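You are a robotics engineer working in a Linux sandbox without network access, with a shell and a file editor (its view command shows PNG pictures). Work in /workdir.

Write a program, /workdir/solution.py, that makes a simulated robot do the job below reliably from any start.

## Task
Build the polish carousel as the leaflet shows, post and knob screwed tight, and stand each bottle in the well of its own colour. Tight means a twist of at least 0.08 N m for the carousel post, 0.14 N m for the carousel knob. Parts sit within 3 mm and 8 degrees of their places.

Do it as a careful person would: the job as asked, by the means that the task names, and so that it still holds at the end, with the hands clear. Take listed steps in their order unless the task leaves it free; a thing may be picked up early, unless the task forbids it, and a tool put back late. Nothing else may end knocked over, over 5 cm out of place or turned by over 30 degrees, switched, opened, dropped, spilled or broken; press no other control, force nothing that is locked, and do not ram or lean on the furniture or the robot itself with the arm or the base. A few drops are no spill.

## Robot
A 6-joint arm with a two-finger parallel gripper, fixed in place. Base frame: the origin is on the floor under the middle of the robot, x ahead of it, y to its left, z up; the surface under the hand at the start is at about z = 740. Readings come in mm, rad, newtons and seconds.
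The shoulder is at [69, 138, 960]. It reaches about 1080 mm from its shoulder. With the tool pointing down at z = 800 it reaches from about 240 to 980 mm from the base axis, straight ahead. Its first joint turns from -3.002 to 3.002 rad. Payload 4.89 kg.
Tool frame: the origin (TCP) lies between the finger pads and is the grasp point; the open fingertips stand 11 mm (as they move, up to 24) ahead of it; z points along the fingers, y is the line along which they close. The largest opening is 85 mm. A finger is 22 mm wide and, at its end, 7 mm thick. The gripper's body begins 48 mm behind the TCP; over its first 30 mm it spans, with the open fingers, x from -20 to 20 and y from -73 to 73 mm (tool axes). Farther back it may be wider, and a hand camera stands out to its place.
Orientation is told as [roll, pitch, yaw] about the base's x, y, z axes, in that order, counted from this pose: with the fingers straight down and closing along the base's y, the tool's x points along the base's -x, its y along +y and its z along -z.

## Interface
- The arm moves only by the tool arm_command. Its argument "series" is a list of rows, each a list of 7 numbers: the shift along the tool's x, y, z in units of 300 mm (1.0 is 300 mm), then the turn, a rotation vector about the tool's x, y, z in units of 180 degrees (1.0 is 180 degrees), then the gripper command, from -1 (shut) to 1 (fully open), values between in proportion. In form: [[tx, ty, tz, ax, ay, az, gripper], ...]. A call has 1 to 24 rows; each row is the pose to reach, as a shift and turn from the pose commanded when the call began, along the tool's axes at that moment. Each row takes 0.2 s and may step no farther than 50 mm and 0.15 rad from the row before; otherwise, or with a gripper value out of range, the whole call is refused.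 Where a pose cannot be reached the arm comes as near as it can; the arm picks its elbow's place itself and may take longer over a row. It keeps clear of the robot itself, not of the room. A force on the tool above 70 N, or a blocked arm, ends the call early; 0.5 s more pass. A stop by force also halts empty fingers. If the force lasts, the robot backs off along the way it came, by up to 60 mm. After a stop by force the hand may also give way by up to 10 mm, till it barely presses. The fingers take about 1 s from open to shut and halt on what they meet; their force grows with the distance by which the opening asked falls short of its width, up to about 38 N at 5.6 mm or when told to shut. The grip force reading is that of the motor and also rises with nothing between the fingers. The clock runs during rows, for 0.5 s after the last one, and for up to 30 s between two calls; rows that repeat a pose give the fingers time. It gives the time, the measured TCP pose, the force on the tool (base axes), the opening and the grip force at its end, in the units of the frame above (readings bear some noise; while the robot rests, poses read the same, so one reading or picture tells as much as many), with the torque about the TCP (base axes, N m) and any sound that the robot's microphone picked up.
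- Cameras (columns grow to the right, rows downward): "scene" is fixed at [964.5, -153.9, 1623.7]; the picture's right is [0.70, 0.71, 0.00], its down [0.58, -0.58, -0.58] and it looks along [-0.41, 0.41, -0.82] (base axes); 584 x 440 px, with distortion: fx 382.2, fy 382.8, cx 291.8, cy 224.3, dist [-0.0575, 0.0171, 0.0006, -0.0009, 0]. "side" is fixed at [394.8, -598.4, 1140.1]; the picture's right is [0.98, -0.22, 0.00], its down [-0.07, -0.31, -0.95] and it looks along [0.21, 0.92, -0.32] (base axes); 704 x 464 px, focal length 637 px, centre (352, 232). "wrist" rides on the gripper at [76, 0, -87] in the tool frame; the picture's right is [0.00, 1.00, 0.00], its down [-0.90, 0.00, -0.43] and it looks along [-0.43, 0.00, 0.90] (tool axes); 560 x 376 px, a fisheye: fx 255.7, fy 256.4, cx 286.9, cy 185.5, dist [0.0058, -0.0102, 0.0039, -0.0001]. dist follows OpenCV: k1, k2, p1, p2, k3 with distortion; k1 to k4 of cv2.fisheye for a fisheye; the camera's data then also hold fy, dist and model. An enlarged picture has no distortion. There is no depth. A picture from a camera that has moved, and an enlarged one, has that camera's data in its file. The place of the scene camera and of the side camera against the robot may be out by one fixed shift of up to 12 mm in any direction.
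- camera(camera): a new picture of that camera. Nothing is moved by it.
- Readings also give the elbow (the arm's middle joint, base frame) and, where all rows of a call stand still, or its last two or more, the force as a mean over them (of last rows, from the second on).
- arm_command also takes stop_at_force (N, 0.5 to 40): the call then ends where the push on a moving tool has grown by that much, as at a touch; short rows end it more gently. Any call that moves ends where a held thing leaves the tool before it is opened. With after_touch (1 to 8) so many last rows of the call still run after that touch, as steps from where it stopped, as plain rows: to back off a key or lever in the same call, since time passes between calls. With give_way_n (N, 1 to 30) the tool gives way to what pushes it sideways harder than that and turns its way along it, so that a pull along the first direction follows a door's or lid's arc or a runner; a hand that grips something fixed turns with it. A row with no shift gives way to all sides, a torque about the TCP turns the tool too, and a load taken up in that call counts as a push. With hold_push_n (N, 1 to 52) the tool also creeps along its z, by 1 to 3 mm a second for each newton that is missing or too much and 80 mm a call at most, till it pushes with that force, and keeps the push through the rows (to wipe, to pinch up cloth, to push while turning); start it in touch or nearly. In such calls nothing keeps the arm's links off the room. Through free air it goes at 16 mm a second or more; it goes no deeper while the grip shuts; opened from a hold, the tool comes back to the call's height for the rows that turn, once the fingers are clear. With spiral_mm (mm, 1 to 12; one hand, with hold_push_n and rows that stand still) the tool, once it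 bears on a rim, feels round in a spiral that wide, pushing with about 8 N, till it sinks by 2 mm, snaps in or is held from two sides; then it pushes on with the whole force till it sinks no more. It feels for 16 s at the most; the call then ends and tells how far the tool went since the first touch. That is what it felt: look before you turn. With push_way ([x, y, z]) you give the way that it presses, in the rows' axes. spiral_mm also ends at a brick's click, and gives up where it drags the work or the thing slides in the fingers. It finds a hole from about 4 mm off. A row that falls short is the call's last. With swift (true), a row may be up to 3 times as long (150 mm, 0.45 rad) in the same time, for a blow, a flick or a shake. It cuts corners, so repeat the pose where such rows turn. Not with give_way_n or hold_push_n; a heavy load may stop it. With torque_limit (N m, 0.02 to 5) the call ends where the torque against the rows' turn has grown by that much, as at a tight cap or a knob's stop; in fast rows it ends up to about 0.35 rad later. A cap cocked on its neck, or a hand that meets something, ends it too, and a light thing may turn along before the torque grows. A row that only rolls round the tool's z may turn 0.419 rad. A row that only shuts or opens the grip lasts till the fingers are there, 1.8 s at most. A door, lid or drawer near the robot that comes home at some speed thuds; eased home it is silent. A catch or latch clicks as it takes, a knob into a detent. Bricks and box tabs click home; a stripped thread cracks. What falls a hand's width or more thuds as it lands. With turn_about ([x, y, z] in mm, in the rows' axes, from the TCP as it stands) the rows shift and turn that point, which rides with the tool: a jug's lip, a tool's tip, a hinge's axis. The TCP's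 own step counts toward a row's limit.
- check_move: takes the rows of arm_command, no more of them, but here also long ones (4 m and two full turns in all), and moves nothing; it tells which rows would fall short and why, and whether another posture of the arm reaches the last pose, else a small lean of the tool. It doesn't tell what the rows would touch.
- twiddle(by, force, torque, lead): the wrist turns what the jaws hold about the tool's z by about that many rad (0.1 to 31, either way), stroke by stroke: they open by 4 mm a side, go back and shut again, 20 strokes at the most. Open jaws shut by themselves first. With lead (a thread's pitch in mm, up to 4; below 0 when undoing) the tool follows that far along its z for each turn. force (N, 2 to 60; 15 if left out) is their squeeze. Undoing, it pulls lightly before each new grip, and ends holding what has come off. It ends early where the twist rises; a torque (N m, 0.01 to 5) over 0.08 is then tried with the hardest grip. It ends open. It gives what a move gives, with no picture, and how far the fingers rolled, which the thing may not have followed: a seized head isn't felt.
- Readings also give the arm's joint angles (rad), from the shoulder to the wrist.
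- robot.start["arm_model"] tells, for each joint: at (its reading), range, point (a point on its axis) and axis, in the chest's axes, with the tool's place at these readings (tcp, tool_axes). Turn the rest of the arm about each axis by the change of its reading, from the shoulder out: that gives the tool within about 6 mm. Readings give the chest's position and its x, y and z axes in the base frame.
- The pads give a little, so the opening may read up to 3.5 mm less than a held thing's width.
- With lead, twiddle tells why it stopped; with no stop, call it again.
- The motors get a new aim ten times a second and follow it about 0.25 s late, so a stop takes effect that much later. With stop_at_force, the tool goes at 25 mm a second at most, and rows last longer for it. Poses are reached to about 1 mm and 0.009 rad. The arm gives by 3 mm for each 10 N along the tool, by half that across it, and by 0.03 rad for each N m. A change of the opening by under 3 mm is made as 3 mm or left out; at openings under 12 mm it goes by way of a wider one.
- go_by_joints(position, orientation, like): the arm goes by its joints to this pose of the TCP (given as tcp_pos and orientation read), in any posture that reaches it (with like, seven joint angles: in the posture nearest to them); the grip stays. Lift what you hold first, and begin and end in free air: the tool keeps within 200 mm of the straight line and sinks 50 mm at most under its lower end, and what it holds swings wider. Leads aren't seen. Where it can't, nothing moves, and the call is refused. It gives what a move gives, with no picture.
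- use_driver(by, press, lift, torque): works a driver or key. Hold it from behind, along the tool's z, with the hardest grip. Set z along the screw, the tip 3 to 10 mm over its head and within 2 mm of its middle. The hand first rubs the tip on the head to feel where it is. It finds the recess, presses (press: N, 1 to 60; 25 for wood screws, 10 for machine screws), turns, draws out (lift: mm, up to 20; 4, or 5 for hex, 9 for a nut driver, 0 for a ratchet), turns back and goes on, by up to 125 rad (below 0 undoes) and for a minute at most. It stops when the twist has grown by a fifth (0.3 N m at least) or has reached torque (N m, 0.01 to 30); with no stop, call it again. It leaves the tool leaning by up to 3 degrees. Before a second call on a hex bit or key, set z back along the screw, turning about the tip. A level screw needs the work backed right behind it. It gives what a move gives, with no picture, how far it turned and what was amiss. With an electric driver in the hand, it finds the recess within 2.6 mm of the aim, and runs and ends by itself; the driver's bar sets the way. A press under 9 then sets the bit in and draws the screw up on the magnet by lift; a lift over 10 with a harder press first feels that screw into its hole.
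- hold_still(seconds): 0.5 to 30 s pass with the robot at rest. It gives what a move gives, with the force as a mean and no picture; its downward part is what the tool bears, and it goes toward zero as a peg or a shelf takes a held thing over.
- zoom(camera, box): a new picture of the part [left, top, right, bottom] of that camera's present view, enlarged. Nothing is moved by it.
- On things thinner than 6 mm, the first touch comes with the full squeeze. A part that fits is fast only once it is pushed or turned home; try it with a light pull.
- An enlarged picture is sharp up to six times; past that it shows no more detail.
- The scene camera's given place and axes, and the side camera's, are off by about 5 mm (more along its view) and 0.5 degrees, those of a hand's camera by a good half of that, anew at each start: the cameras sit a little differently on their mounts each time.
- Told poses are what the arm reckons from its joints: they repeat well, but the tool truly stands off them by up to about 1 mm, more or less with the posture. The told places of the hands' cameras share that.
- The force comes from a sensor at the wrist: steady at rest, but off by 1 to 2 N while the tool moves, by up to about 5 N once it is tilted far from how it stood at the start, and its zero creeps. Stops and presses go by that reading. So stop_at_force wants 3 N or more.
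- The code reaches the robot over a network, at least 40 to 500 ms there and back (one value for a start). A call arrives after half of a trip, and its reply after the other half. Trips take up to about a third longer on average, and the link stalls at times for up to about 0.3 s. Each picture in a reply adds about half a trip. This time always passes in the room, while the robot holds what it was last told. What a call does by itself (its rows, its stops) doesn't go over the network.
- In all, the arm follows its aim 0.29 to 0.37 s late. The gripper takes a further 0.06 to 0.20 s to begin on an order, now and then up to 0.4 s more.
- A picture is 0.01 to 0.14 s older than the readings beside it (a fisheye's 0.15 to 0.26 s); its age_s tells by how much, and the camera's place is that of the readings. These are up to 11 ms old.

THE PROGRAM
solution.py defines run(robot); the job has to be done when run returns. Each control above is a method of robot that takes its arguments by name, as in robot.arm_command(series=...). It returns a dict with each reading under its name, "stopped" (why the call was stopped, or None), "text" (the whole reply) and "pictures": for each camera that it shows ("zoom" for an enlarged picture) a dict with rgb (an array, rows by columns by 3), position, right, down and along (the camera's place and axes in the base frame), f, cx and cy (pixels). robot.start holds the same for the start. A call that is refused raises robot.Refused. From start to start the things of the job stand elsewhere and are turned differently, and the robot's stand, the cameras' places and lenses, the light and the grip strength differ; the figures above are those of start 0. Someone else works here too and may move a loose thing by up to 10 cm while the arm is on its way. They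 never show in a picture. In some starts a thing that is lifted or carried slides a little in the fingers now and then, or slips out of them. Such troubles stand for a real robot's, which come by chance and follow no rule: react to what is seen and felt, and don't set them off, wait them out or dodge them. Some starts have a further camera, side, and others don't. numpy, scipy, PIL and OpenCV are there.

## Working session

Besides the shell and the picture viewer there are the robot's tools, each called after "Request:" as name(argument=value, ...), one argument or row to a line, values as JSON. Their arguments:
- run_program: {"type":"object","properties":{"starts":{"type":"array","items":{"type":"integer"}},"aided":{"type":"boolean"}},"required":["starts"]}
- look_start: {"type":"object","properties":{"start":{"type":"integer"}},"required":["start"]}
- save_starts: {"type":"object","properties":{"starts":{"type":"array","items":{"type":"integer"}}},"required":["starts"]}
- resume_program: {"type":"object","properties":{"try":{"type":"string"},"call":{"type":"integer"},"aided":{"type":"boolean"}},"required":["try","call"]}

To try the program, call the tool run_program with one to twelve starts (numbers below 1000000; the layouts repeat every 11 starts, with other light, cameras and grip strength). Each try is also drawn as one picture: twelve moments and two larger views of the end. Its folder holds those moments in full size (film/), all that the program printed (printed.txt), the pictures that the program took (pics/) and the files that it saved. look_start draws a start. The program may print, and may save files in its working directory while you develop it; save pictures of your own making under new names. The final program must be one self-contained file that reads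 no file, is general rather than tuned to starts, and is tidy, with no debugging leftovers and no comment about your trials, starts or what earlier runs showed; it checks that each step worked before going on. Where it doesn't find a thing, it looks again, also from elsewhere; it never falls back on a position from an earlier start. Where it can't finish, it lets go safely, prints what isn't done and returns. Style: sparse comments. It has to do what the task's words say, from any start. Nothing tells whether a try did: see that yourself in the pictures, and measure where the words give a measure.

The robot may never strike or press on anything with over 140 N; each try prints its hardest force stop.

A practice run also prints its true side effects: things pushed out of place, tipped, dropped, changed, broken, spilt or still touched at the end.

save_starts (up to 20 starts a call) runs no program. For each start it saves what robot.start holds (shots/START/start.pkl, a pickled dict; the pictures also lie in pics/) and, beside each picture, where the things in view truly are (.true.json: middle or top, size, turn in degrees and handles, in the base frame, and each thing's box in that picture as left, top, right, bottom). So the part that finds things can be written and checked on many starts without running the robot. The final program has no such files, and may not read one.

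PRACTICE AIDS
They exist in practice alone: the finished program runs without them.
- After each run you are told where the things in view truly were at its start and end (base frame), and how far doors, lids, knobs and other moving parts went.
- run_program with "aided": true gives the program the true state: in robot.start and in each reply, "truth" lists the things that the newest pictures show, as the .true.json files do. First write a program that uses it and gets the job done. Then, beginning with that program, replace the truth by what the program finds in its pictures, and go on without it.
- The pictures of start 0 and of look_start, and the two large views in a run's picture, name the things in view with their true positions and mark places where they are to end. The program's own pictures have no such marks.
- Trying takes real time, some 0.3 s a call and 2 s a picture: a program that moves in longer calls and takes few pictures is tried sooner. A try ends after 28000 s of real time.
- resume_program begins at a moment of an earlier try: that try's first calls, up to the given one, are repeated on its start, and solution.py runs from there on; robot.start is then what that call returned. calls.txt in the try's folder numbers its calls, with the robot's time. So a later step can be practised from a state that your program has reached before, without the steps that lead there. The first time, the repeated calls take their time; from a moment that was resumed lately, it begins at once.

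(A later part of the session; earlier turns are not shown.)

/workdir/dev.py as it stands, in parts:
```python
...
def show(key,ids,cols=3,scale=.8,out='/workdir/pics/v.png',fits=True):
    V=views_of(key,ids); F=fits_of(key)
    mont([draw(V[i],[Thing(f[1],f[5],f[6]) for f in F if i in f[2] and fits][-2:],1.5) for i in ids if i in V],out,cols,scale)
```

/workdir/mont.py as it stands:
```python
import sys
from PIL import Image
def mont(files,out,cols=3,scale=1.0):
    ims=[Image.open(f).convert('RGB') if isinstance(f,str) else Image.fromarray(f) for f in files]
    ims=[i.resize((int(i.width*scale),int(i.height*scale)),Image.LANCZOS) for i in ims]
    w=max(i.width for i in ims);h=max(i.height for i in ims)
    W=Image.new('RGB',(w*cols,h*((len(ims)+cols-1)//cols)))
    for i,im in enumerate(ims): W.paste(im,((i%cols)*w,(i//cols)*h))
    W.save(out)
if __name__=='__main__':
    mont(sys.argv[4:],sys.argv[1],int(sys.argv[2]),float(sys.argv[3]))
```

```bash
cd /workdir && cat src/c_arm.py src/d_find.py src/e_bench.py
```

```text
def hand_boxes(opening):
    """The hand as boxes (low corner, high corner) in the tool frame; the first eight are the fingers."""
    half = opening / 2
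    tip = 24 - 13 * (opening / 85) ** 2.5
    finger = [((-11, half, tip - 10), (11, half + 8, tip)), ((-11, half, tip - 38), (11, half + 14, tip - 10)),
              ((-15, half, tip - 58), (15, half + 28, tip - 38)),
              ((-20, half, tip - 78), (20, min(half + 42, 73), tip - 58))]
    mirrored = [((a[0], -b[1], a[2]), (b[0], -a[1], b[2])) for a, b in finger]
    body = [((-20, -40, -70), (20, 40, -48)), ((-20, -72, -100), (20, 72, -58)), ((-38, -38, -190), (38, 38, -90)),
            ((-56, -20, -125), (-34, 20, -80)), ((62, -14, -118), (92, 14, -82)), ((38, -6, -128), (98, 6, -102))]
    return np.array(finger + mirrored + body, float)


def box_points(box, spacing):
    lines = [np.linspace(a, b, 2 + int((b - a) / spacing)) for a, b in box.T]
    points = np.stack(np.meshgrid(*lines), -1).reshape(-1, 3)
    return points[((points == box[0]) | (points == box[1])).any(1)]


class Arm:
    """Moves in the base frame. Rows count from the commanded pose, which is not told, so it is tracked here."""

    def __init__(self, robot):
        self.robot = robot
        self.read(robot.start)
        self.aim, self.aim_axes, self.samples = self.tcp, self.axes, 3
        self.opening = min(self.width, 85.0)
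        self.mount = np.zeros(6)
        self.lens = robot.start['pictures']['wrist']
        self.eye = self.axes.T @ (self.lens['position'] - self.tcp)
        self.eye_axes = self.axes.T @ np.array([self.lens[key] for key in ('right', 'down', 'along')]).T
        model = robot.start['arm_model']
        joints = np.array(model['point']) + robot.start['chest position']
        side = np.array(model['axis'][1])
        flat = joints - np.outer((joints - joints[0]) @ side, side)
        forward, wrist_axis = np.array(model['tool_axes'][2]), np.array(model['axis'][5])
        to_tcp = np.array(model['tcp']) + robot.start['chest position'] - joints[5]
        self.shoulder = joints[0]
        self.offsets = (joints - joints[0]) @ side
        self.upper, self.fore = norm(flat[3] - flat[1]), norm(flat[4] - flat[3])
        self.wrist, self.hand = -to_tcp @ wrist_axis, to_tcp @ forward

    def read(self, reply):
        self.reply = reply
        self.tcp = np.array(reply['tcp_pos'], float)
        self.axes = Rotation.from_euler('xyz', reply['orientation']).as_matrix() @ TOOL_DOWN
        self.width = reply['gripper_width']

    def posture(self, tcp, axes):
        """Spare reach, last joint's angle and spheres (x, y, z, r) round the links, for a pose of the tool."""
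        hand = tcp - self.hand * axes[:, 2]
        out = hand - self.shoulder
        swing = np.arctan2(out[1], out[0]) - np.arcsin(min(1.0, self.offsets[5] / norm(out[:2])))
        side = np.array([-np.sin(swing), np.cos(swing), 0])
        back = unit(np.cross(side, axes[:, 2]))
        wrist = hand + self.wrist * back
        span = wrist - self.offsets[5] * side - self.shoulder
        length = norm(span)
        ahead = (length ** 2 + self.upper ** 2 - self.fore ** 2) / (2 * length)
        rise = np.sqrt(max(self.upper ** 2 - ahead ** 2, 0))
        elbow = self.shoulder + (ahead * span + rise * np.cross(span, side)) / length
        spheres = np.r_[np.c_[np.linspace(hand, wrist, 3), [62] * 3],
                        np.c_[np.linspace(wrist, self.shoulder + span, 3), [62] * 3],
                        np.c_[np.linspace(self.shoulder + span, elbow, 9), [50] * 9]]
        spare = min(self.upper + self.fore - length, length - 130, norm(out[:2]) - self.offsets[5] - 60)
        return spare, np.arctan2(np.cross(back, axes[:, 0]) @ axes[:, 2], back @ axes[:, 0]), spheres

    def reaches(self, tcp, axes):
        spare, roll, _ = self.posture(tcp, axes)
        return spare > 6 and abs(roll) < 2.85

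    def heading(self, tcp, axes):
        """The tool's yaw, counted so that the last joint never passes its end between two headings."""
        out = tcp - self.shoulder
        middle = np.arctan2(out[1], out[0]) - self.posture(tcp, axes)[1]
        return middle + wrap(np.arctan2(-axes[0, 1], axes[1, 1]) - middle)

    def line(self, start, end, step=45.0):
        (p0, a0), (p1, a1) = start, end
        spin = self.heading(p1, a1) - self.heading(p0, a0)
        rest = turn_of(a0.T @ turn(-spin * UP) @ a1)
        count = int(max(norm(p1 - p0) / step, (abs(spin) + norm(rest)) / 0.14)) + 1
        return [(p0 + t * (p1 - p0), turn(t * spin * UP) @ a0 @ turn(t * rest))
                for t in np.arange(1, count + 1) / count]

    def follow(self, poses, touch=None):
        """Goes through the poses; True if it stopped at a touch."""
        options = {'stop_at_force': touch} if touch else {}
        for first in range(0, len(poses), 24):
            part = poses[first:first + 24]
            rows = [np.r_[self.aim_axes.T @ (p - self.aim) / 300, turn_of(self.aim_axes.T @ a) / np.pi,
                          self.opening / 42.5 - 1].tolist() for p, a in part]
            self.read(self.robot.arm_command(series=rows, **options))
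            origin, (self.aim, self.aim_axes) = self.aim, part[-1]
            stopped = self.reply['stopped']
            if touch and stopped and 'as much as was asked' in stopped:
                way = unit(self.aim - origin)
                self.aim = origin + way * (way @ (self.tcp - origin))
                return True
            if stopped or norm(self.tcp - self.aim) > 8 or norm(turn_of(self.axes @ self.aim_axes.T)) > 0.04:
                self.rest()
                raise Trouble(stopped or 'the arm fell short of its pose')
        return False

    def rest(self):
        self.read(self.robot.hold_still(seconds=0.5))
        self.aim, self.aim_axes, self.samples = self.tcp, self.axes, 1

    def travel(self, *waypoints, step=45.0, settle=2):
        poses = [(self.aim, self.aim_axes)]
        for waypoint in waypoints:
            poses += self.line(poses[-1], waypoint, step)
        turned = norm(turn_of(poses[0][1].T @ poses[-1][1])) > 0.02
        self.follow(poses[1:] + poses[-1:] * settle)
        if settle:
            self.aim = (self.aim + self.tcp) / 2
        if settle and turned:
            self.samples = min(self.samples + 1, 8)
            self.aim_axes = turn(turn_of(self.axes @ self.aim_axes.T) / self.samples) @ self.aim_axes

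    def shift(self, by, step=20.0, touch=None, settle=0):
        poses = self.line((self.aim, self.aim_axes), (self.aim + by, self.aim_axes), step)
        return self.follow(poses + poses[-1:] * settle, touch)

    def grip(self, opening):
        self.opening = opening
        self.follow([(self.aim, self.aim_axes)] * 2)

    def look(self, point, radius):
        """An enlarged picture of a ball round the point, as far as the camera sees it."""
        q = (self.axes.T @ (point - self.tcp) - self.eye) @ self.eye_axes
        size, centre = np.array(self.lens['rgb'].shape[1::-1]), np.array([self.lens['cx'], self.lens['cy']])
        low, high = -centre / self.lens['f'], (size - centre) / self.lens['f']
        spread = np.arcsin(min(radius / norm(q), 0.7))
        middle = np.clip(np.arctan2(q[:2], q[2]), low + 0.1, high - 0.1)
        corners = np.tan(np.clip(middle + [[-spread], [spread]], low, high))
        corners = unit(corners) * np.arctan(norm(corners))[:, None] * self.lens['f'] + centre
        reply = self.robot.zoom(camera='wrist', box=corners.astype(int).ravel().tolist())
        boxes = hand_boxes(self.width)[:10] + [[-0.3], [0.3]]
        return View(reply['pictures']['zoom'], self.mount,
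                    [box_points(box, 999) @ self.axes.T + self.tcp for box in boxes])

    def vantage(self, point, distance, yaw=0.0, lean=0.0):
        """A reachable pose from which the camera sees the point clear of the fingers."""
        axes = tool_axes(yaw, lean)
        tcp = point - axes @ (self.eye + distance * unit(np.array([-0.22, 0, 1])))
        easy = at_height(self.shoulder + 550 * unit(at_height(tcp - self.shoulder, 0)), tcp[2])
        return next((p for p in np.linspace(tcp, easy, 40) if self.reaches(p, axes)), easy), axes


class Ground:
    """The mat's rectangle, and the height of mat and table."""

    def __init__(self, views, mat_z):
        self.mat_z = mat_z
        grid = grid_around(900, 3) + at_height(np.mean([v.eye for v in views], 0), mat_z)
        votes = np.zeros(grid.shape[:2])
        for view in views:
            pixels = view.project(grid)
            shown, tone = view.shows(pixels), np.log(sample(view.rgb, pixels) + 5.0)
            if shown.any():
                blue = tone[..., 2] - tone[..., 0]
                bright = shown & (tone[..., 0] >= np.percentile(tone[..., 0][shown], 85))
                blue -= np.clip(np.median(blue[bright]), -0.2, 0.1)
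                votes += shown * np.where((blue > 0.28) & (tone[..., 1] > tone[..., 0]), 1, -1)
        mask = cv2.morphologyEx((votes > 0).astype(np.uint8), cv2.MORPH_OPEN, np.ones((3, 3)))
        count, labels, stats, _ = cv2.connectedComponentsWithStats(cv2.dilate(mask, np.ones((9, 9))))
        if count < 2 or stats[1:, 4].max() < 1500:
            raise Trouble('the mat is not in view')
        cells = grid[(labels == 1 + stats[1:, 4].argmax()) & (mask > 0)]
        frames = [turn(angle * UP) for angle in np.radians(np.arange(-45, 45, 0.25))]
        bounds = [np.percentile(cells @ frame, [0.5, 99.5], axis=0) for frame in frames]
        best = np.argmin([np.ptp(b, axis=0)[:2].prod() for b in bounds])
        self.axes, self.centre = frames[best], frames[best] @ bounds[best].mean(0)
        self.half = np.ptp(bounds[best], axis=0)[:2] / 2 + 3

    def local(self, points):
        return (points - self.centre) @ self.axes

    def outside(self, points):
        return (abs(self.local(points)[..., :2]) - self.half).max(-1)

    def on_table(self, points):
        return (self.outside(points) < 190) & (abs(self.local(points)[..., 0] - 35) < self.half[0] + 60)

    def under(self, points):
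        points = np.array(points, float)
        points[..., 2] = self.mat_z - MAT_THICKNESS * (self.outside(points) > 7)
        return points

    def bear(self, thing):
        """The thing, lifted if a fit has sunk it into the ground."""
        foot = thing.along(0 if thing.upright else min(thing.height / 2, 18))
        lowest = foot[2] - thing.radius * norm(thing.axis[:2])
        return thing.posed(thing.pos + max(self.under(foot)[2] - lowest, 0) * UP)

    def gauge_light(self, view):
        points = self.under(grid_around(400, 8).reshape(-1, 3) + view.eye)
        outside, pixels = self.outside(points), view.project(points)
        use = view.shows(pixels) & (abs(outside) > 8) & self.on_table(points)
        if use.sum() > 10:
            own = np.where(outside[use, None] < 0, MAT_COLOUR, 1.0)
            view.light = np.median(sample(view.rgb, pixels[use]) / own, axis=0)


def colours_at(view, points, others=()):
    seen = view.shows(view.project(points))
    for other in others:
        seen &= ~other.hides(points, view.eye)
    return list(sample(view.rgb, view.project(points))[seen] / view.light)


def colour_of(views, thing, others=(), part=None):
    """The colour of a side of the thing (a bottle's cap, unless a part is named), with the table as white."""
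    x, y, z0, z1, r0, r1, _, _ = thing.shape[-1 if part is None else part]
    colours = []
    for view in views:
        toward = unit((view.eye - thing.pos) @ thing.axes - [x, y, z1])
        angle, share = np.meshgrid(np.arctan2(toward[1], toward[0]) + np.linspace(-0.9, 0.9, 5),
                                   np.linspace(0.25, 0.85, 1 + int(20 * norm(toward[:2]) ** 2)))
        r = r0 + (r1 - r0) * share
        points = np.dstack([x + r * np.cos(angle), y + r * np.sin(angle), z0 + (z1 - z0) * share])
        colours += colours_at(view, thing.to_world(points.reshape(-1, 3)), others)
    return np.median(colours, axis=0) if colours else np.array(MAT_COLOUR)


def colour_gap(colour, name):
    """How unlike the named thing a colour is; brightness counts less than hue."""
    if name not in COLOURS:
        return 0.0
    gap = np.log((colour + 0.15) / (np.array(COLOURS[name]) + 0.15))
    return norm(gap - 0.6 * gap.mean())


def name_wells(views, tier):
    """The number of the well that has each of the tier's colours."""
    names = BOTTLES[tier.kind]
    colours = [colour_of(views, tier, part=2 + i) for i in range(len(names))]
    _, wells = linear_sum_assignment([[colour_gap(colour, name) ** 2 for colour in colours] for name in names])
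    return dict(zip(names, wells))


def edginess(views, grid, reach, explained=()):
    """For each cell of the ground, the share of edges near it in the pictures (1 where none shows it)."""
    total, count = np.full(grid.shape[:2], 1e-3), np.full(grid.shape[:2], 1e-3)
    window = (1 + 2 * int(reach / norm((grid[1, 0] - grid[0, 0])[:2])),) * 2
    for view in views:
        edges = norm(view.edge_field(1.4)) ** 2
        for thing in explained:
            points = view.edges_of(thing, 4)[1]
            if len(points):
                hull = cv2.convexHull(points.astype(np.int32))
                cv2.polylines(cv2.fillConvexPoly(edges, hull, 0), [hull], True, 0, 9)
        pixels = view.project(grid)
        shown = view.shows(pixels)
        total += shown * cv2.blur(sample(edges, pixels) * shown, window)
        count += shown
    return total / count


def postures(kind, lying):
    """The ways in which a kind of thing can stand, or lie, at the origin."""
    thing = Thing(kind)
    if lying:
        return [thing.laid(thing.pos, heading) for heading in np.arange(0, 2 * np.pi, min(15 / thing.height, 0.3))]
    if kind in BOTTLES:
        return [thing.spun(angle) for angle in np.arange(0, 2 * np.pi / len(BOTTLES[kind]), 5 / WELL_RING[kind])]
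    return [thing]


def slack_of(thing):
    """How far a fit may shift and turn a thing that rests on the ground, in its own axes."""
    if thing.upright:
        return [3, 3, 0.5, 0, 0, 0.1 * (thing.kind in BOTTLES)]
    return [0.7, 3, 3, 0.15, 0.03, 0]


def sweep(views, shapes, grid, cells, others):
    """Copies of the shapes, fitted at those cells of the ground where they match best."""
    step = norm((grid[1, 0] - grid[0, 0])[:2])
    best, which = np.zeros(grid.shape[:2]), np.zeros(grid.shape[:2], int)
    index = np.argwhere(cells)
    tiles = (index // 26) @ [1000, 1]
    for tile in np.unique(tiles):
        at = tuple(index[tiles == tile].T)
        middle = grid[at].mean(0)
        near = sorted(views, key=lambda v: norm(v.project(shapes[0].middle + middle) - len(v.rgb) / 2))[:3]
        scores = np.array([match(near, s.posed(s.pos + middle), grid[at] - middle, 0.6 * step) for s in shapes])
        best[at], which[at] = scores.max(0), scores.argmax(0)
    peaks = np.argwhere((best >= cv2.dilate(best, np.ones((7, 7)))) & (best > 0.25))
    found = []
    for at in sorted(map(tuple, peaks), key=lambda at: -best[at])[:30 if shapes[0].kind == 'bottle' else 8]:
        thing = shapes[which[at]].posed(shapes[which[at]].pos + grid[at])
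        found.append(refine(views, thing, slack_of(thing), (step, 0.6 * step, 1.5, 1), thing.axes, others=others))
    return found


def side_gaps(a, b):
    """The level gaps between two sets of upright cylinders (x, y, radius, height)."""
    a, b = np.asarray(a), np.asarray(b)
    return np.hypot(a[:, None, 0] - b[:, 0], a[:, None, 1] - b[:, 1]) - a[:, None, 2] - b[:, 2]


def choose(views, candidates, names, fixed):
    """Gives each name to the candidate that suits it best in shape and colour; no two may overlap."""
    claims = []
    for thing in candidates:
        colour = colour_of(views, thing, fixed)
        for name in names:
            merit = thing.score - LEAST_SCORE[thing.kind] - 0.6 * colour_gap(colour, name) ** 2
            if Thing(name).kind == thing.kind and merit > 0:
                claims.append((merit + thing.radius / 100, name, thing))
    chosen = {}
    for _, name, thing in sorted(claims, key=lambda claim: -claim[0]):
        taken = [*fixed, *chosen.values()]
        if name not in chosen and all(side_gaps(thing.columns(), t.columns()).min() > -9 for t in taken):
            chosen[name] = copy.copy(thing)
            chosen[name].name = name
    return chosen


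def recognise(views, ground, names, fixed):
    """Finds the named things on the mat and the table round it, standing or lying."""
    grid = ground.under(grid_around(ground.half + [100, 190], 2.5) @ ground.axes.T + ground.centre)
    kinds = sorted({Thing(name).kind for name in names}, key=lambda kind: (-Thing(kind).radius, kind))
    candidates, chosen = [], {}
    for lying, kind in product((False, True), kinds):
        sure = [t for t in chosen.values() if t.score > 1.4 * LEAST_SCORE[t.kind] and (lying or t.radius > 50)]
        broad = Thing(kind).radius > 50
        if lying and broad or sum(t.kind == kind for t in sure) == sum(Thing(n).kind == kind for n in names):
            continue
        cells = grid[::2, ::2] if lying or broad else grid
        likely = (edginess(views, cells + 12 * UP, 20, [*fixed, *sure]) > 0.12) & ground.on_table(cells)
        candidates += sweep(views, postures(kind, lying), cells, likely, fixed)
        chosen = choose(views, candidates, names, fixed)
    return chosen


Plan = namedtuple('Plan', 'cost take put')


@lru_cache(maxsize=None)
def hand_points(*openings):
    boxes = [box for opening in openings for box in hand_boxes(opening)[:8]]
    return np.vstack([box_points(box, 8) for box in boxes] + [box_points(box, 13) for box in hand_boxes(0)[8:]])


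def holds_of(thing):
    """Ways to hold a thing: its pose in the tool frame, and a cost."""
    height, depth, _, leans = GRIPS[thing.kind]
    options = [(lean, depth) for lean in leans]
    if not thing.upright:
        leans = [sign * lean for sign in (-1, 1) for lean in (0.75, 0.95, 1.25, 1.57, 1.85, 2.1)]
        options = [(lean, 24 - (past_axis - 11 * abs(np.cos(lean))) / abs(np.sin(lean)))
                   for lean in leans for past_axis in (11.5, 8.5, 5) if past_axis < thing.radius]
        height = min(height, 90)
    for lean, depth in options:
        axes = tool_axes(0, lean).T
        yield thing.posed(depth * UP - height * axes[:, 2], axes), 1.5 * depth


def tool_pose(thing, hold):
    axes = thing.axes @ hold.axes.T
    return thing.pos - axes @ hold.pos, axes


class Bench:
    """What stands where, and which poses and paths of the hand are clear of it."""

    def __init__(self, arm, ground):
        self.arm, self.ground = arm, ground
        self.loose, self.placed = {}, []
        self.centre = None
        self.yaws, self.wells = {}, {}

    def seat(self, name):
        """The named thing at its place in the carousel."""
        if name in TIER_OF:
            tier = self.seat(TIER_OF[name])
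            return Thing(name, tier.to_world(well_centres(tier.kind)[self.wells[name]]))
        yaw = self.yaws.get(name, self.yaws.get('large tier', 0.0))
        return Thing(name, self.centre + SEATS[name] * UP, turn(yaw * UP))

    def recentre(self, part):
        """Takes the carousel to be where one of its parts was seen."""
        self.centre = at_height(part.along(part.height), self.centre[2])
        if part.kind in BOTTLES:
            self.yaws[part.name] = part.yaw

    def things(self, but=None):
        return [t for t in [*map(self.seat, self.placed), *self.loose.values()] if t.name != but]

    def columns(self, but=None):
        return np.array([column for t in self.things(but) for column in t.columns()]).reshape(-1, 4)

    def undersides(self, tcp, axes, openings, hold=None):
        """The hand, the wrist and what is held, as upright cylinders (x, y, radius, bottom)."""
        own = hand_points(*map(round, openings))
        hand, links = own @ axes.T + tcp, self.arm.posture(tcp, axes)[2]
        parts = [np.c_[hand[:, :2], 0 * own[:, 0], hand[:, 2]], np.c_[links[:, [0, 1, 3]], links[:, 2] - links[:, 3]]]
        if hold is not None:
            spine = np.linspace(hold.pos, hold.along(hold.height), 8) @ axes.T + tcp
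            sag = hold.radius * norm((axes @ hold.axis)[:2])
            parts.append(np.c_[spine[:, :2], [hold.radius] * 8, spine[:, 2] - sag])
        return np.vstack(parts)

    def allows(self, tcp, axes):
        """Within the arm's reach, and no farther beyond the mat's ends than the table is free."""
        parts = self.undersides(tcp, axes, [85])
        along = abs((parts[:, :2] - self.ground.centre[:2]) @ self.ground.axes[:2, 1]) + parts[:, 2]
        return self.arm.reaches(tcp, axes) and along.max() < self.ground.half[1] + 200

    def behind_mat(self, parts):
        """How far each part reaches into the room behind the mat where the leaflet leans."""
        beyond = (parts[:, :2] - self.ground.centre[:2]) @ self.ground.axes[:2, 0] + parts[:, 2]
        height = parts[:, 3] - self.ground.mat_z
        return np.maximum(beyond - self.ground.half[0] - 10 - 0.25 * height, 0) * (height < LEAFLET_HEIGHT)

    def cost(self, tcp, axes, width, columns):
        """How awkward it is to open and shut the fingers in this pose; infinite where it can't be done."""
        lean = np.arccos(np.clip(-axes[2, 2], -1, 1))
        if lean > 1.05 or not (self.arm.reaches(tcp + HOVER * UP, axes) and self.allows(tcp, axes)):
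            return np.inf
        parts = self.undersides(tcp, axes, [width, width + FINGER_PLAY])
        floor = parts[:, 3] - self.ground.under(parts[:, :3])[:, 2] - 6 * (norm(parts[:, :2] - tcp[:2]) > 50)
        columns = columns[norm(columns[:, :2] - tcp[:2]) < 130 + 300 * lean]
        parts = parts[parts[:, 3] < self.ground.mat_z + LEAFLET_HEIGHT]
        gaps = np.maximum(side_gaps(parts, columns), parts[:, 3:] - columns[:, 3]).min(0, initial=99)
        if floor.min() < 1.5 or gaps.min(initial=99) < 1.5:
            return np.inf
        crowding = (np.maximum(18 - gaps, 0) ** 2).sum() / 12
        return crowding + 0.5 * self.behind_mat(parts).max(initial=0) + 20 * lean + abs(self.arm.posture(tcp, axes)[1])

    def options(self, places, hold, spins=None):
        """Costs and tool poses for having the held thing at any of the places, spun about its axis."""
        spins = np.arange(36) * np.pi / 18 if spins is None else spins
        columns = self.columns(but=hold.name)
        poses = [tool_pose(place.spun(spin), hold) for place in places for spin in spins]
        costs = [self.cost(tcp, axes, GRIPS[hold.kind][2], columns) + 30 * abs(axes[2, 1]) for tcp, axes in poses]
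        return np.array(costs), poses

    def plan(self, thing, places):
        """The best pair of tool poses for bringing the thing to one of the places, or None."""
        plans = []
        for hold, cost in holds_of(thing):
            takes, take_poses = self.options([thing], hold)
            if np.isfinite(takes).any():
                puts, put_poses = self.options(places, hold)
                i, j = [(takes + puts).argmin()] * 2 if thing.kind in BOTTLES else (takes.argmin(), puts.argmin())
                plans.append(Plan(cost + takes[i] + puts[j], take_poses[i], put_poses[j]))
        return min((p for p in plans if np.isfinite(p.cost)), key=lambda p: p.cost, default=None)

    def raised(self, tcp, axes, hold, columns, in_passing=False):
        """The tool's place, lifted until everything on the table passes beneath it."""
        parts = self.undersides(tcp, axes, [self.arm.width], hold)
        columns = columns[columns[:, 3] > self.ground.mat_z + 70]
        tops = np.where(side_gaps(parts, columns) < 22, columns[:, 3], 0).max(1, initial=self.ground.mat_z + 70)
        rise = tops + 16 - parts[:, 3]
        if in_passing:
            over = np.minimum(4 * self.behind_mat(parts), self.ground.mat_z + LEAFLET_HEIGHT - parts[:, 3])
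            rise = np.maximum(rise, over)
        return tcp + max(rise.max(), 0) * UP

    def route(self, tcp, axes, hold):
        """Waypoints: straight up, across over all that is in the way, straight down."""
        arm, columns = self.arm, self.columns(but=hold and hold.name)
        first = self.raised(arm.aim, arm.aim_axes, hold, columns), arm.aim_axes
        last = self.raised(tcp, axes, hold, columns), axes
        poses = [first]
        for p, a in arm.line(first, last, 36)[:-1]:
            inward = (self.raised(q, a, hold, columns, True) for q in np.linspace(p, self.easy_spot(p[2]), 40))
            poses.append((next((q for q in inward if self.allows(q, a) and arm.reaches(q + 50 * UP, a)), p), a))
        poses.append(last)
        needed = np.array([p[2] for p, _ in poses])
        heights = np.minimum(np.maximum.accumulate(needed), np.maximum.accumulate(needed[::-1])[::-1])
        poses = [(at_height(p, z), a) for (p, a), z in zip(poses, heights)]
        return [poses[0], *poses, poses[-1], (tcp, axes)]

    def easy_spot(self, z):
        return at_height(self.arm.shoulder + 560 * unit(at_height(self.ground.centre - self.arm.shoulder, 0)), z)
```

```bash
cd /workdir && cat dev.py ed.py build.sh; ls; ls tries 2>/dev/null | tail; ls -d */017* 
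```

```text
import pickle,json,numpy as np,cv2,time,glob
from mont import mont
np.set_printoptions(suppress=True,linewidth=200)
exec(''.join(open(f).read() for f in sorted(glob.glob('/workdir/src/[a-w]_*.py'))))
def mk(p,mount):
    v=View(p,mount,[]); v.clear=p['clear']; return v
def load(s,run='012'):
    d=pickle.load(open(f'/workdir/runs/{run}_start{s}/data.pkl','rb')); m=d['mount']
    return d,[mk(p,m) for p in d['survey']]
def truth(s):
    T={}
    for f in glob.glob(f'/workdir/shots/{s%11}/pics/*.true.json'):
        for t in json.load(open(f))['things']: T[t['name'].replace(' lacquer','')]=t
    return T
def draw(v,things,sp=2):
    im=v.rgb.copy()
    for t in things:
        _,px,_,ok=v.edges_of(t,sp)
        for u in px[ok]: cv2.circle(im,(int(u[0]*16),int(u[1]*16)),10,(255,0,255),-1,cv2.LINE_AA,4)
    return im
def stream(f):
    with open(f,'rb') as h:
        while True:
            try: yield pickle.load(h)
            except Exception: return
def rundir(key): return sorted(glob.glob(f'/workdir/runs/*_start{key}' if str(key).isdigit() else f'/workdir/runs/{key}'))[-1]
def views_of(key,ids=None):
    out={}
    for p in stream(rundir(key)+'/views.pkl'):
        if ids is None or p['id'] in ids:
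            p['rgb']=cv2.imdecode(p['jpg'],1); p['clear']=cv2.imdecode(p['clear'],0); v=mk(p,p['mount']); v.tcp=p['tcp']; v.tool=p['axes']; v.id=p['id']; out[p['id']]=v
    return out
def fits_of(key): return list(stream(rundir(key)+'/fits.pkl'))
def show(key,ids,cols=3,scale=.8,out='/workdir/pics/v.png',fits=True):
    V=views_of(key,ids); F=fits_of(key)
    mont([draw(V[i],[Thing(f[1],f[5],f[6]) for f in F if i in f[2] and fits][-2:],1.5) for i in ids if i in V],out,cols,scale)
def sub(f,a,b):
    import glob
    f=glob.glob(f'/workdir/src/{f}_*.py')[0]; s=open(f).read()
    assert s.count(a)==1,(f,s.count(a),a[:70])
    open(f,'w').write(s.replace(a,b))
def between(f,a,z,b):
    import glob
    f=glob.glob(f'/workdir/src/{f}_*.py')[0]; s=open(f).read()
    assert s.count(a)==1,(f,s.count(a),a[:70])
    i=s.index(a); j=s.index(z,i+1) if z else len(s)
    open(f,'w').write(s[:i]+b+s[j:])
#!/bin/bash
# ./build.sh        development build (with logging hooks);  ./build.sh final   the plain program
cd /workdir
if [ "$1" = final ]; then cat src/[a-f]_*.py > solution.py; else cat src/[a-f]_*.py src/z_debug.py > solution.py; fi
python -m py_compile solution.py && wc -l solution.py
__pycache__
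build.sh
dev.py
ed.py
lib0.py
meas.py
mont.py
pics
runs
shots
solution.py
src
start0
t1.py
t2.py
t3.py
t4.py
t5.py
t6.py
t7.py
runs/017_start22
runs/017_start24
runs/017_start3
```

```bash
cd /workdir && grep -n -A32 "PLAN blue" runs/017_start3/log.txt | cut -c1-190 | head -60
```

```text
93:[   539 r  582] PLAN blue (31.2, 'lean 0.30 yaw -2.97', 'lean 0.30 yaw 0.17')
94-[   549 r  589]   fit sight blue v [69] 0.74 pos [640.1 755.8 739.2] moved [0.6 0.  0. ]
95-[   554 r  594]   fit sight blue v [70] 0.78 pos [639.9 755.6 739.2] moved [-0.2 -0.2 -0.1]
96-[   557 r  596] took blue width 17.2 hold [-16.1  -0.   61.2] [ 0.296  0.001 -0.955]
97-[   565 r  606]   held v 71 0.72 slid [ 0.3 -0.1 -1.6] tipped [ 0.    -0.009  0.   ] w 17.2 Fz 0.9
98-[   565 r  608]   fit sight_platform large tier v [72] 0.88 pos [566.1 339.7 766.8] moved [-0.1  0.3 -0.4] yaw 179.8
99-[   568 r  610]   hover off [ 0.   0.5 20. ] [-0.009  0.002 -0.   ]
100-[   573 r  614]   lowered 2.5 xy [0.5 0.7] F [ 0.2 -0.1  2.2] stopped in row 16: the force o
101-[   575 r  618]   held v 73 0.72 slid [ 0.1 -0.  -0.4] tipped [ 0.    -0.003  0.   ] w 17.2 Fz 0.2
102-[   580 r  623]   hover off [-0.5 -0.3 20. ] [-0.004 -0.003 -0.   ]
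103-[   586 r  629]   lowered 2.9 xy [-0.2 -0.2] F [0.4 0.3 2. ] stopped in row 15: the force o
104-[   588 r  633]   held v 74 0.8 slid [-1.6 -0.1  3.8] tipped [0.    0.085 0.   ] w 17.2 Fz 0.3
105-[   590 r  634]   hover off [ 1.7 -0.2 20.2] [ 0.007  0.002 -0.   ]
106-[   594 r  639]   lowered 8.9 xy [ 2.  -0.6] F [-0.1  0.3  2.3] stopped in row 10: the force o
107-[   596 r  643]   held v 75 0.76 slid [-1.3  0.1  5.8] tipped [-0.001  0.128 -0.   ] w 17.2 Fz 0.3
108-[   598 r  645]   hover off [ 0.6  1.4 20.1] [-0.     0.001 -0.   ]
109-[   603 r  652]   lowered 1.4 xy [0.8 1.4] F [0.2 0.  1.5] stopped in row 16: the force o
110-[   607 r  657]   fit is_seated blue v [76] -0.04 pos [621.  394.9 771.3] moved [-0.3  0.3  0.2] axis [ 0.008 -0.005]
111-[   607 r  657] PRINT the blue bottle is not to be seen at its place
112-[   658 r  706]   fit follow_carousel large tier v [87, 88] 0.82 pos [565.8 339.6 766.9] moved [-0.3 -0.1 -0.2] yaw 179.7
113-[   658 r  706]   fit is_seated post v [87, 88] 0.67 pos [565.9 339.5 766.8] moved [ 0.1 -0.  -0.4] axis [-0.     0.002]
114-[   658 r  706]   fit is_seated large tier v [87, 88] 0.82 pos [565.8 339.5 766.9] moved [ 0.  -0.  -0.3] axis [-0.002 -0.002] yaw 179.7
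115-[   658 r  706]   fit is_seated red v [87, 88] 0.68 pos [487.7 339.9 770.9] moved [-0.3 -0.1 -0.2] axis [0.006 0.005]
116-[   658 r  707]   fit is_seated orange v [87, 88] 0.65 pos [509.4 284.7 771.1] moved [-1.  -0.2 -0.1] axis [ 0.013 -0.004]
117-[   658 r  707]   fit is_seated green v [87, 88] 0.57 pos [620.1 283.9 770.8] moved [-0.4 -0.3 -0.3] axis [ 0.017 -0.008]
118-[   658 r  707]   fit is_seated purple v [87, 88] 0.59 pos [566.1 416.8 771.2] moved [-0.1 -0.5  0. ] axis [-0.009  0.004]
119-[   658 r  707]   fit is_seated pink v [87, 88] 0.66 pos [511.  394.9 771.3] moved [-0.   0.1  0.1] axis [0.008 0.005]
120-[   658 r  721] STOCK v 77 placed ['base', 'post', 'large tier', 'red', 'orange', 'purple', 'pink', 'green'] centre [565.8 339.6 745.2] beige [458. 413. 780.] 0.74; pink sleeve [453. 270
121-[   658 r  721] PLAN yellow (32.5, 'lean 0.30 yaw 0.87', 'lean 0.30 yaw 0.35')
122-[   683 r  740]   fit sight yellow v [89] 0.75 pos [532.5 771.8 739.2] moved [-0.6 -0.5 -0. ]
123-[   689 r  744]   fit sight yellow v [90] 0.7 pos [533.  772.7 738.6] moved [ 0.5  0.9 -0.6]
124-[   691 r  746] took yellow width 17.2 hold [15.1  0.  62.2] [-0.296  0.    -0.955]
125-[   698 r  755]   held v 91 0.67 slid [-0.1 -0.  -0.1] tipped [-0.    -0.005  0.   ] w 17.2 Fz -0.7
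```

View /workdir/start0/pics/000_side.png

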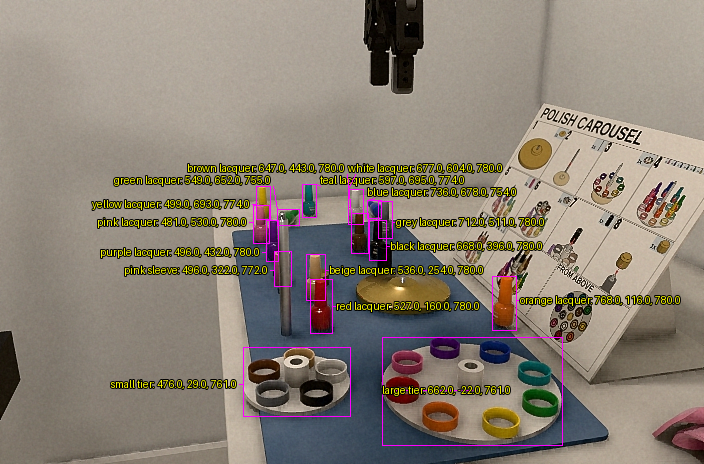

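```bash
cd /workdir && python -c "
from dev import *
show('017_start3',[70,71,73,74,75,76],3,.75)"; grep -E "lowered|held v" runs/017_start*/log.txt | grep -E "lowered" | awk '{print $1, $(NF-13), $0}' | grep -o "lowered [-0-9.]*" | awk '{printf "%s ", $2}'
```

```text
4.0 -1.1 -1.0 -0.2 -1.5 -0.2 -1.4 2.1 0.1 -2.6 0.3 0.7 -1.0 0.5 0.4 -0.7 -0.8 -1.1 8.0 1.1 9.4 3.5 3.7 10.1 10.6 2.7 3.2 1.7 0.0 -1.0 -0.2 9.9 3.4 -0.8 -0.8 0.6 -0.4 0.2 1.2 0.6 1.2 0.9 -0.4 -0.5 -0.6 8.4 0.4 0.2 0.5 0.2 -0.3 3.4 0.5 2.2 -0.4 -0.2 -1.1 -0.1 -0.8 4.1 0.7 2.5 2.9 8.9 1.4 1.4 1.1 
```

View /workdir/pics/v.png

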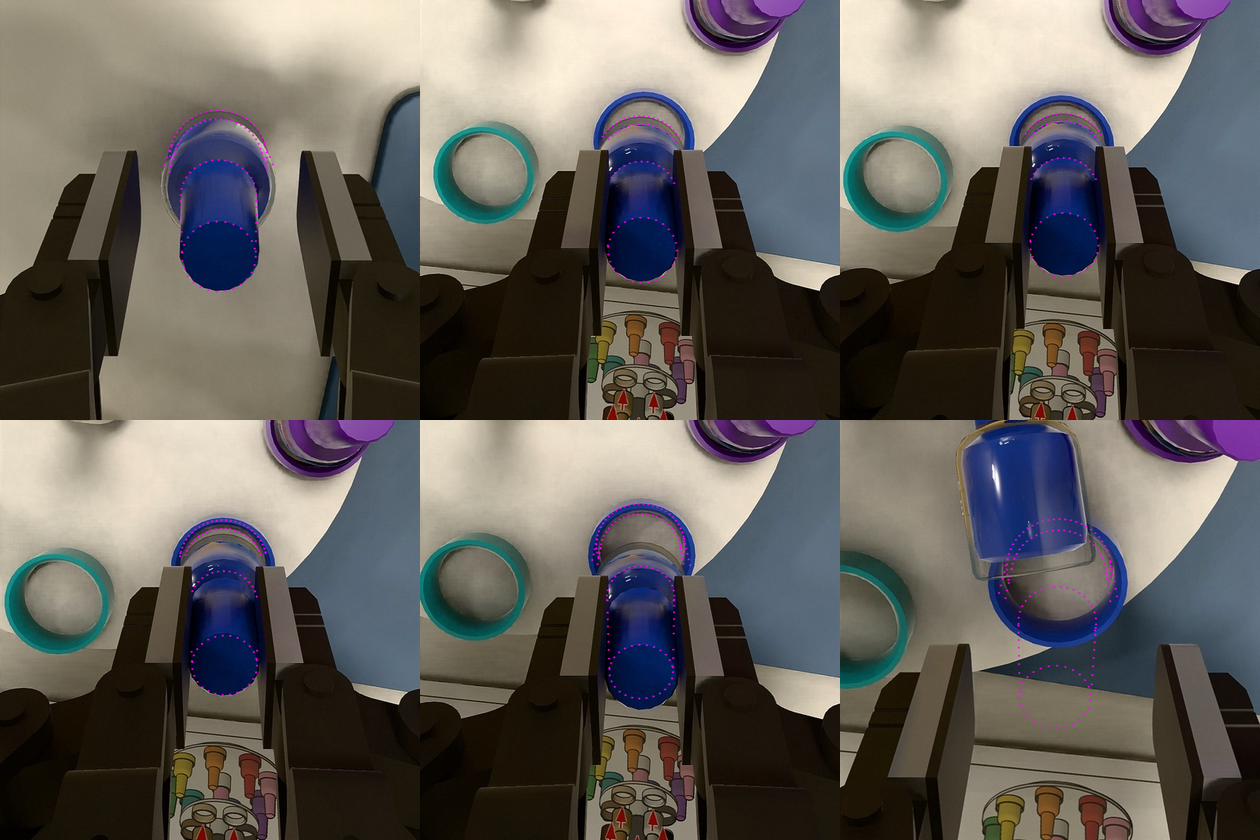

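```bash
cd /workdir && for s in 22 24 3; do echo == $s; grep -E "took|held v|lowered" runs/017_start$s/log.txt | sed -E 's/^\[[^]]*\] +//; s/ hold .*//; s/ Fz.*//; s/ xy.*//; s/  +/ /g; s/\[ /[/g; s/held v //; s/width //; s/slid //; s/tipped //' | awk '/^took/{printf "\n"} {printf "%s | ", $0}'; echo; done | cut -c1-330
```

```text
== 22

took post 14.0 | 22 0.81 [-0. 0.1 0. ] [-0.001 -0.001 -0. ] w 14.0 | lowered 4.0 | 
took black sleeve 22.1 | 30 0.85 [-0.1 0.2 -0.8] [0.001 -0.001 -0. ] w 22.1 | lowered -1.1 | 
took large tier 26.9 | 35 0.45 [0.8 -0.2 0.9] [0.001 -0.005 0.014] w 26.3 | lowered -1.0 | 
took orange 17.1 | 40 0.66 [-0. 0.2 -0. ] [-0.001 -0.005 0. ] w 17.1 | lowered -0.2 | 
took red 16.8 | 45 0.66 [0. -0.1 0.8] [0.004 -0.004 0. ] w 16.8 | lowered -1.5 | 
took purple 17.1 | 50 0.54 [-0. 0.1 -0.7] [-0. -0.003 -0. ] w 17.1 | lowered -0.2 | 
took pink 17.1 | 55 0.61 [0. 0.2 0.8] [0.001 -0.001 -0. ] w 17.1 | lowered -1.4 | 
took teal 16.8 | 60 0.55 [0.1 0.2 2. ] [-0.003 -0.003 0. ] w 16.5 | lowered 2.1 | 
took yellow 16.8 | 65 0.68 [0. -0.1 0.9] [0. -0.001 -0. ] w 16.8 | lowered 0.1 | 
took green 16.5 | 71 0.77 [-0.6 0.1 4.4] [0. 0.04 -0. ] w 16.5 | lowered -2.6 | 
took green 16.5 | 75 0.78 [1.3 0. 1.1] [-0. -0.04 0.001] w 16.5 | lowered 0.3 | 
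took green 16.8 | 78 0.57 [-0. 0. 0.4] [0.002 -0.005 -0. ] w 16.8 | lowered 0.7 | 
took blue 16.8 | 84 0.68 [0. 0.1 1.5] [-0. -0.004 -0.001] w 16.8 | lowered -1.0 | 
took blue 16.8 | 88 0.71 [1.4 0.3 1.2] [-0.002 -0.04 0.003] w 16.8 | lowered 0.5 | 
took blue 16.8 | 91 0.57 [-0. 0.1 0.6] [0.001 -0.004 -0. ] w 16.8 | lowered 0.4 | 
took pink sleeve 23.2 | 98 0.91 [0.3 0.1 0.7] [0. -0.002 -0. ] w 23.2 | lowered -0.7 | 
took small tier 26.0 | 105 0.81 [0.5 0.2 1.1] [-0.002 0.006 0.009] w 26.0 | lowered -0.8 | 
took black sleeve 23.2 | 112 0.78 [0. 0.2 1.2] [-0.001 -0.001 -0. ] w 23.2 | lowered -1.1 | 
took knob 29.7 | 119 0.55 [-0. 0.1 -0.1] [-0. -0.003 -0. ] w 29.7 | lowered 8.0 | 
took beige 17.1 | 138 0.39 [-0.2 0.1 -0.5] [0.001 -0.005 -0. ] w 17.1 | lowered 1.1 | 
took black 17.1 | 
took black 17.1 | 157 0.56 [0.9 -0.1 -3. ] [0.001 0.003 0. ] w 17.1 | lowered 9.4 | 159 0.59 [-0.1 0.1 0.5] [0. -0.002 0. ] w 17.1 | lowered 3.5 | 160 0.61 [0.3 0. -0.8] [-0. -0.041 -0. ] w 17.1 | lowered 3.7 | 161 0.72 [-0.5 0. 0.2] [0. 0.037 0. ] w 17.1 | lowered 10.1 | 162 0.63 [-0.2 0. 0.4] [-0.001 -0.005 -0. ] w 17.1 | lowe
took brown 17.1 | 169 0.67 [-0.3 0. 0.6] [0.001 -0.002 0. ] w 17.1 | lowered 0.0 | 
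took grey 16.8 | 
took grey 17.1 | 188 0.7 [-0.3 0. 0.9] [0.002 -0.003 0. ] w 17.1 | lowered -1.0 | 
took white 16.8 | 193 0.63 [0.3 0.1 1. ] [0.001 -0. -0. ] w 16.8 | lowered -0.2 | 
== 24

took post 14.0 | 22 0.68 [-0.1 0. 0.1] [0. -0.002 0. ] w 14.0 | lowered 9.9 | 24 0.74 [-0. -0. 0.3] [-0.001 0.001 -0. ] w 14.0 | lowered 3.4 | 
took large tier 27.5 | 32 0.75 [0.5 -0.1 0.6] [-0.004 0.004 -0.002] w 27.5 | lowered -0.8 | 
took red 17.3 | 37 0.64 [-0. -0.1 0.2] [0.001 -0.003 0. ] w 17.3 | lowered -0.8 | 
took purple 17.3 | 42 0.6 [-0.1 0. -0.6] [-0.001 -0.007 0. ] w 17.3 | lowered 0.6 | 
took pink 17.3 | 47 0.66 [-0. 0.1 -0. ] [-0.005 -0.004 0. ] w 17.3 | lowered -0.4 | 
took orange 16.7 | 52 0.63 [-0.1 0.3 -0.6] [-0.003 -0.007 -0. ] w 16.7 | lowered 0.2 | 
took teal 17.3 | 57 0.61 [-0. 0.4 -0.3] [-0.004 -0.005 -0. ] w 17.3 | lowered 1.2 | 
took yellow 16.7 | 62 0.69 [-0. 0. 0.2] [0.002 -0.005 0. ] w 16.7 | lowered 0.6 | 
took blue 16.7 | 67 0.6 [-0.1 0.1 -0.3] [-0. -0.007 -0. ] w 16.7 | lowered 1.2 | 
took green 16.7 | 72 0.65 [-0. 0.2 -0.1] [-0.005 -0.007 -0. ] w 16.7 | lowered 0.9 | 
took pink sleeve 23.9 | 79 0.87 [0.4 -0.2 0.7] [0.001 -0.001 -0.001] w 23.9 | lowered -0.4 | 
took small tier 28.1 | 86 0.79 [-0. -0. 0.7] [-0. -0.001 0.001] w 28.1 | lowered -0.5 | 
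took black sleeve 22.3 | 93 0.8 [-0. 0. 0.5] [-0. -0.004 0. ] w 22.3 | lowered -0.6 | 
took knob 29.2 | 100 0.57 [-0. 0. -0.6] [0.002 -0.035 -0. ] w 29.2 | lowered 8.4 | 
took black 17.3 | 129 0.79 [-0. 0.2 0.1] [-0.001 -0.005 -0. ] w 17.3 | lowered 0.4 | 
took beige 17.3 | 134 0.61 [-0. 0.2 0.4] [0. 0.002 -0. ] w 17.3 | lowered 0.2 | 
took brown 16.7 | 139 0.7 [-0.1 -0.1 0.3] [-0. -0.004 -0. ] w 16.7 | lowered 0.5 | 
took white 17.3 | 144 0.65 [0.1 -0.1 0.3] [0.003 -0.002 -0.001] w 17.3 | lowered 0.2 | 
took grey 17.3 | 149 0.65 [-0.5 0. 1.1] [0.001 -0.005 0. ] w 17.3 | lowered -0.3 | 
== 3

took post 13.9 | 22 0.76 [0. -0.3 0.2] [-0.001 0.001 0. ] w 13.9 | lowered 3.4 | 
took black 16.8 | 31 0.7 [-0. -0.2 1.2] [0. -0.008 -0. ] w 16.5 | lowered 0.5 | 
took knob 29.7 | 35 0.64 [0. -0. -2.2] [0.001 -0.007 0. ] w 29.7 | lowered 2.2 | 
took large tier 28.1 | 40 0.76 [0.4 -0.1 0.2] [-0.003 0.002 0.001] w 28.1 | lowered -0.4 | 
took red 16.8 | 45 0.62 [-0. 0. -0.3] [-0.002 -0.005 0. ] w 16.8 | lowered -0.2 | 
took orange 16.8 | 50 0.68 [0. -0. 0.9] [-0.002 -0.001 -0. ] w 16.8 | lowered -1.1 | 
took purple 16.8 | 55 0.59 [-0. -0.3 0.2] [0.001 -0.005 0. ] w 16.8 | lowered -0.1 | 
took pink 17.2 | 60 0.6 [0. 0.1 0.6] [-0.004 -0. 0. ] w 17.2 | lowered -0.8 | 
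took green 16.8 | 65 0.55 [-0. 0.1 -0.5] [-0.004 -0.004 0. ] w 16.8 | lowered 4.1 | 67 0.65 [-0. -0.1 3.3] [0.002 -0.005 0. ] w 16.5 | lowered 0.7 | 
took blue 17.2 | 71 0.72 [0.3 -0.1 -1.6] [0. -0.009 0. ] w 17.2 | lowered 2.5 | 73 0.72 [0.1 -0. -0.4] [0. -0.003 0. ] w 17.2 | lowered 2.9 | 74 0.8 [-1.6 -0.1 3.8] [0. 0.085 0. ] w 17.2 | lowered 8.9 | 75 0.76 [-1.3 0.1 5.8] [-0.001 0.128 -0. ] w 17.2 | lowered 1.4 | 
took yellow 17.2 | 91 0.67 [-0.1 -0. -0.1] [-0. -0.005 0. ] w 17.2 | lowered 1.4 | 
took teal 16.8 | 96 0.64 [-0. -0.3 -0.1] [0.001 -0.004 0. ] w 16.8 | lowered 1.1 | 
```

```bash
cd /workdir && python -c "
from dev import *
show('017_start22',[71,75,138,156,157,159,161,35,119],3,.72)"; grep -A22 "took black 1\|took black w" runs/017_start22/log.txt | tail -24| cut -c1-150
```

```text
--
[  1251 r 1471] took black width 17.1 hold [-15.3   0.   62. ] [ 0.294  0.    -0.956]
[  1259 r 1483]   held v 157 0.56 slid [ 0.9 -0.1 -3. ] tipped [0.001 0.003 0.   ] w 17.1 Fz 1.6
[  1259 r 1485]   fit sight_platform small tier v [158] 0.76 pos [665.  240.3 848.6] moved [-0.1 -0.   0.3] yaw 175.4
[  1262 r 1487]   hover off [ 0.3  0.  20.5] [-0.003  0.001 -0.   ]
[  1265 r 1493]   lowered 9.4 xy [ 0.2 -0.8] F [-0.7 -1.2  1.4] stopped in row 9: the force on
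[  1267 r 1498]   held v 159 0.59 slid [-0.1  0.1  0.5] tipped [ 0.    -0.002  0.   ] w 17.1 Fz 0.9
[  1269 r 1500]   hover off [-0.4  0.  19.9] [-0.003 -0.002 -0.   ]
[  1274 r 1510]   lowered 3.5 xy [ 0.8 -0.2] F [-0.8 -0.4  3.5] stopped in row 15: the force o
[  1275 r 1516]   held v 160 0.61 slid [ 0.3  0.  -0.8] tipped [-0.    -0.041 -0.   ] w 17.1 Fz 1.1
[  1278 r 1519]   hover off [ 2.1  0.1 20. ] [-0.001 -0.    -0.   ]
[  1282 r 1530]   lowered 3.7 xy [ 2.4 -0.1] F [-1.1 -0.2  3.3] stopped in row 15: the force o
[  1284 r 1534]   held v 161 0.72 slid [-0.5  0.   0.2] tipped [0.    0.037 0.   ] w 17.1 Fz 1.2
[  1290 r 1540]   hover off [ 0.3  0.9 20.8] [ 0.002  0.001 -0.   ]
[  1294 r 1546]   lowered 10.1 xy [1.  0.1] F [-0.1 -1.2  3.1] stopped in row 9: the force on
[  1296 r 1550]   held v 162 0.63 slid [-0.2  0.   0.4] tipped [-0.001 -0.005 -0.   ] w 17.1 Fz 1.3
[  1299 r 1554]   hover off [-0.8  1.8 19.9] [ 0.004 -0.003 -0.   ]
[  1302 r 1559]   lowered 10.6 xy [-0.6  0.8] F [-0.4 -1.6  3.2] stopped in row 9: the force on
[  1304 r 1563]   held v 163 0.66 slid [-0.3  0.1  0.7] tipped [-0.001 -0.004 -0.   ] w 17.1 Fz 1.1
[  1308 r 1565]   hover off [-1.4  0.5 20.1] [ 0.005 -0.007 -0.   ]
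[  1312 r 1573]   lowered 2.7 xy [-1.   0.2] F [-0.6 -0.3  3.2] stopped in row 16: the force o
[  1314 r 1577]   held v 164 0.64 slid [ 0.1  0.1 -0.4] tipped [-0.001 -0.002 -0.   ] w 17.1 Fz 1.2
[  1316 r 1579]   hover off [-0.7 -1.1 20.3] [ 0.007 -0.009 -0.   ]
[  1321 r 1586]   lowered 3.2 xy [-0.7 -0.9] F [-0.6  0.3  3.1] stopped in row 15: the force o
```

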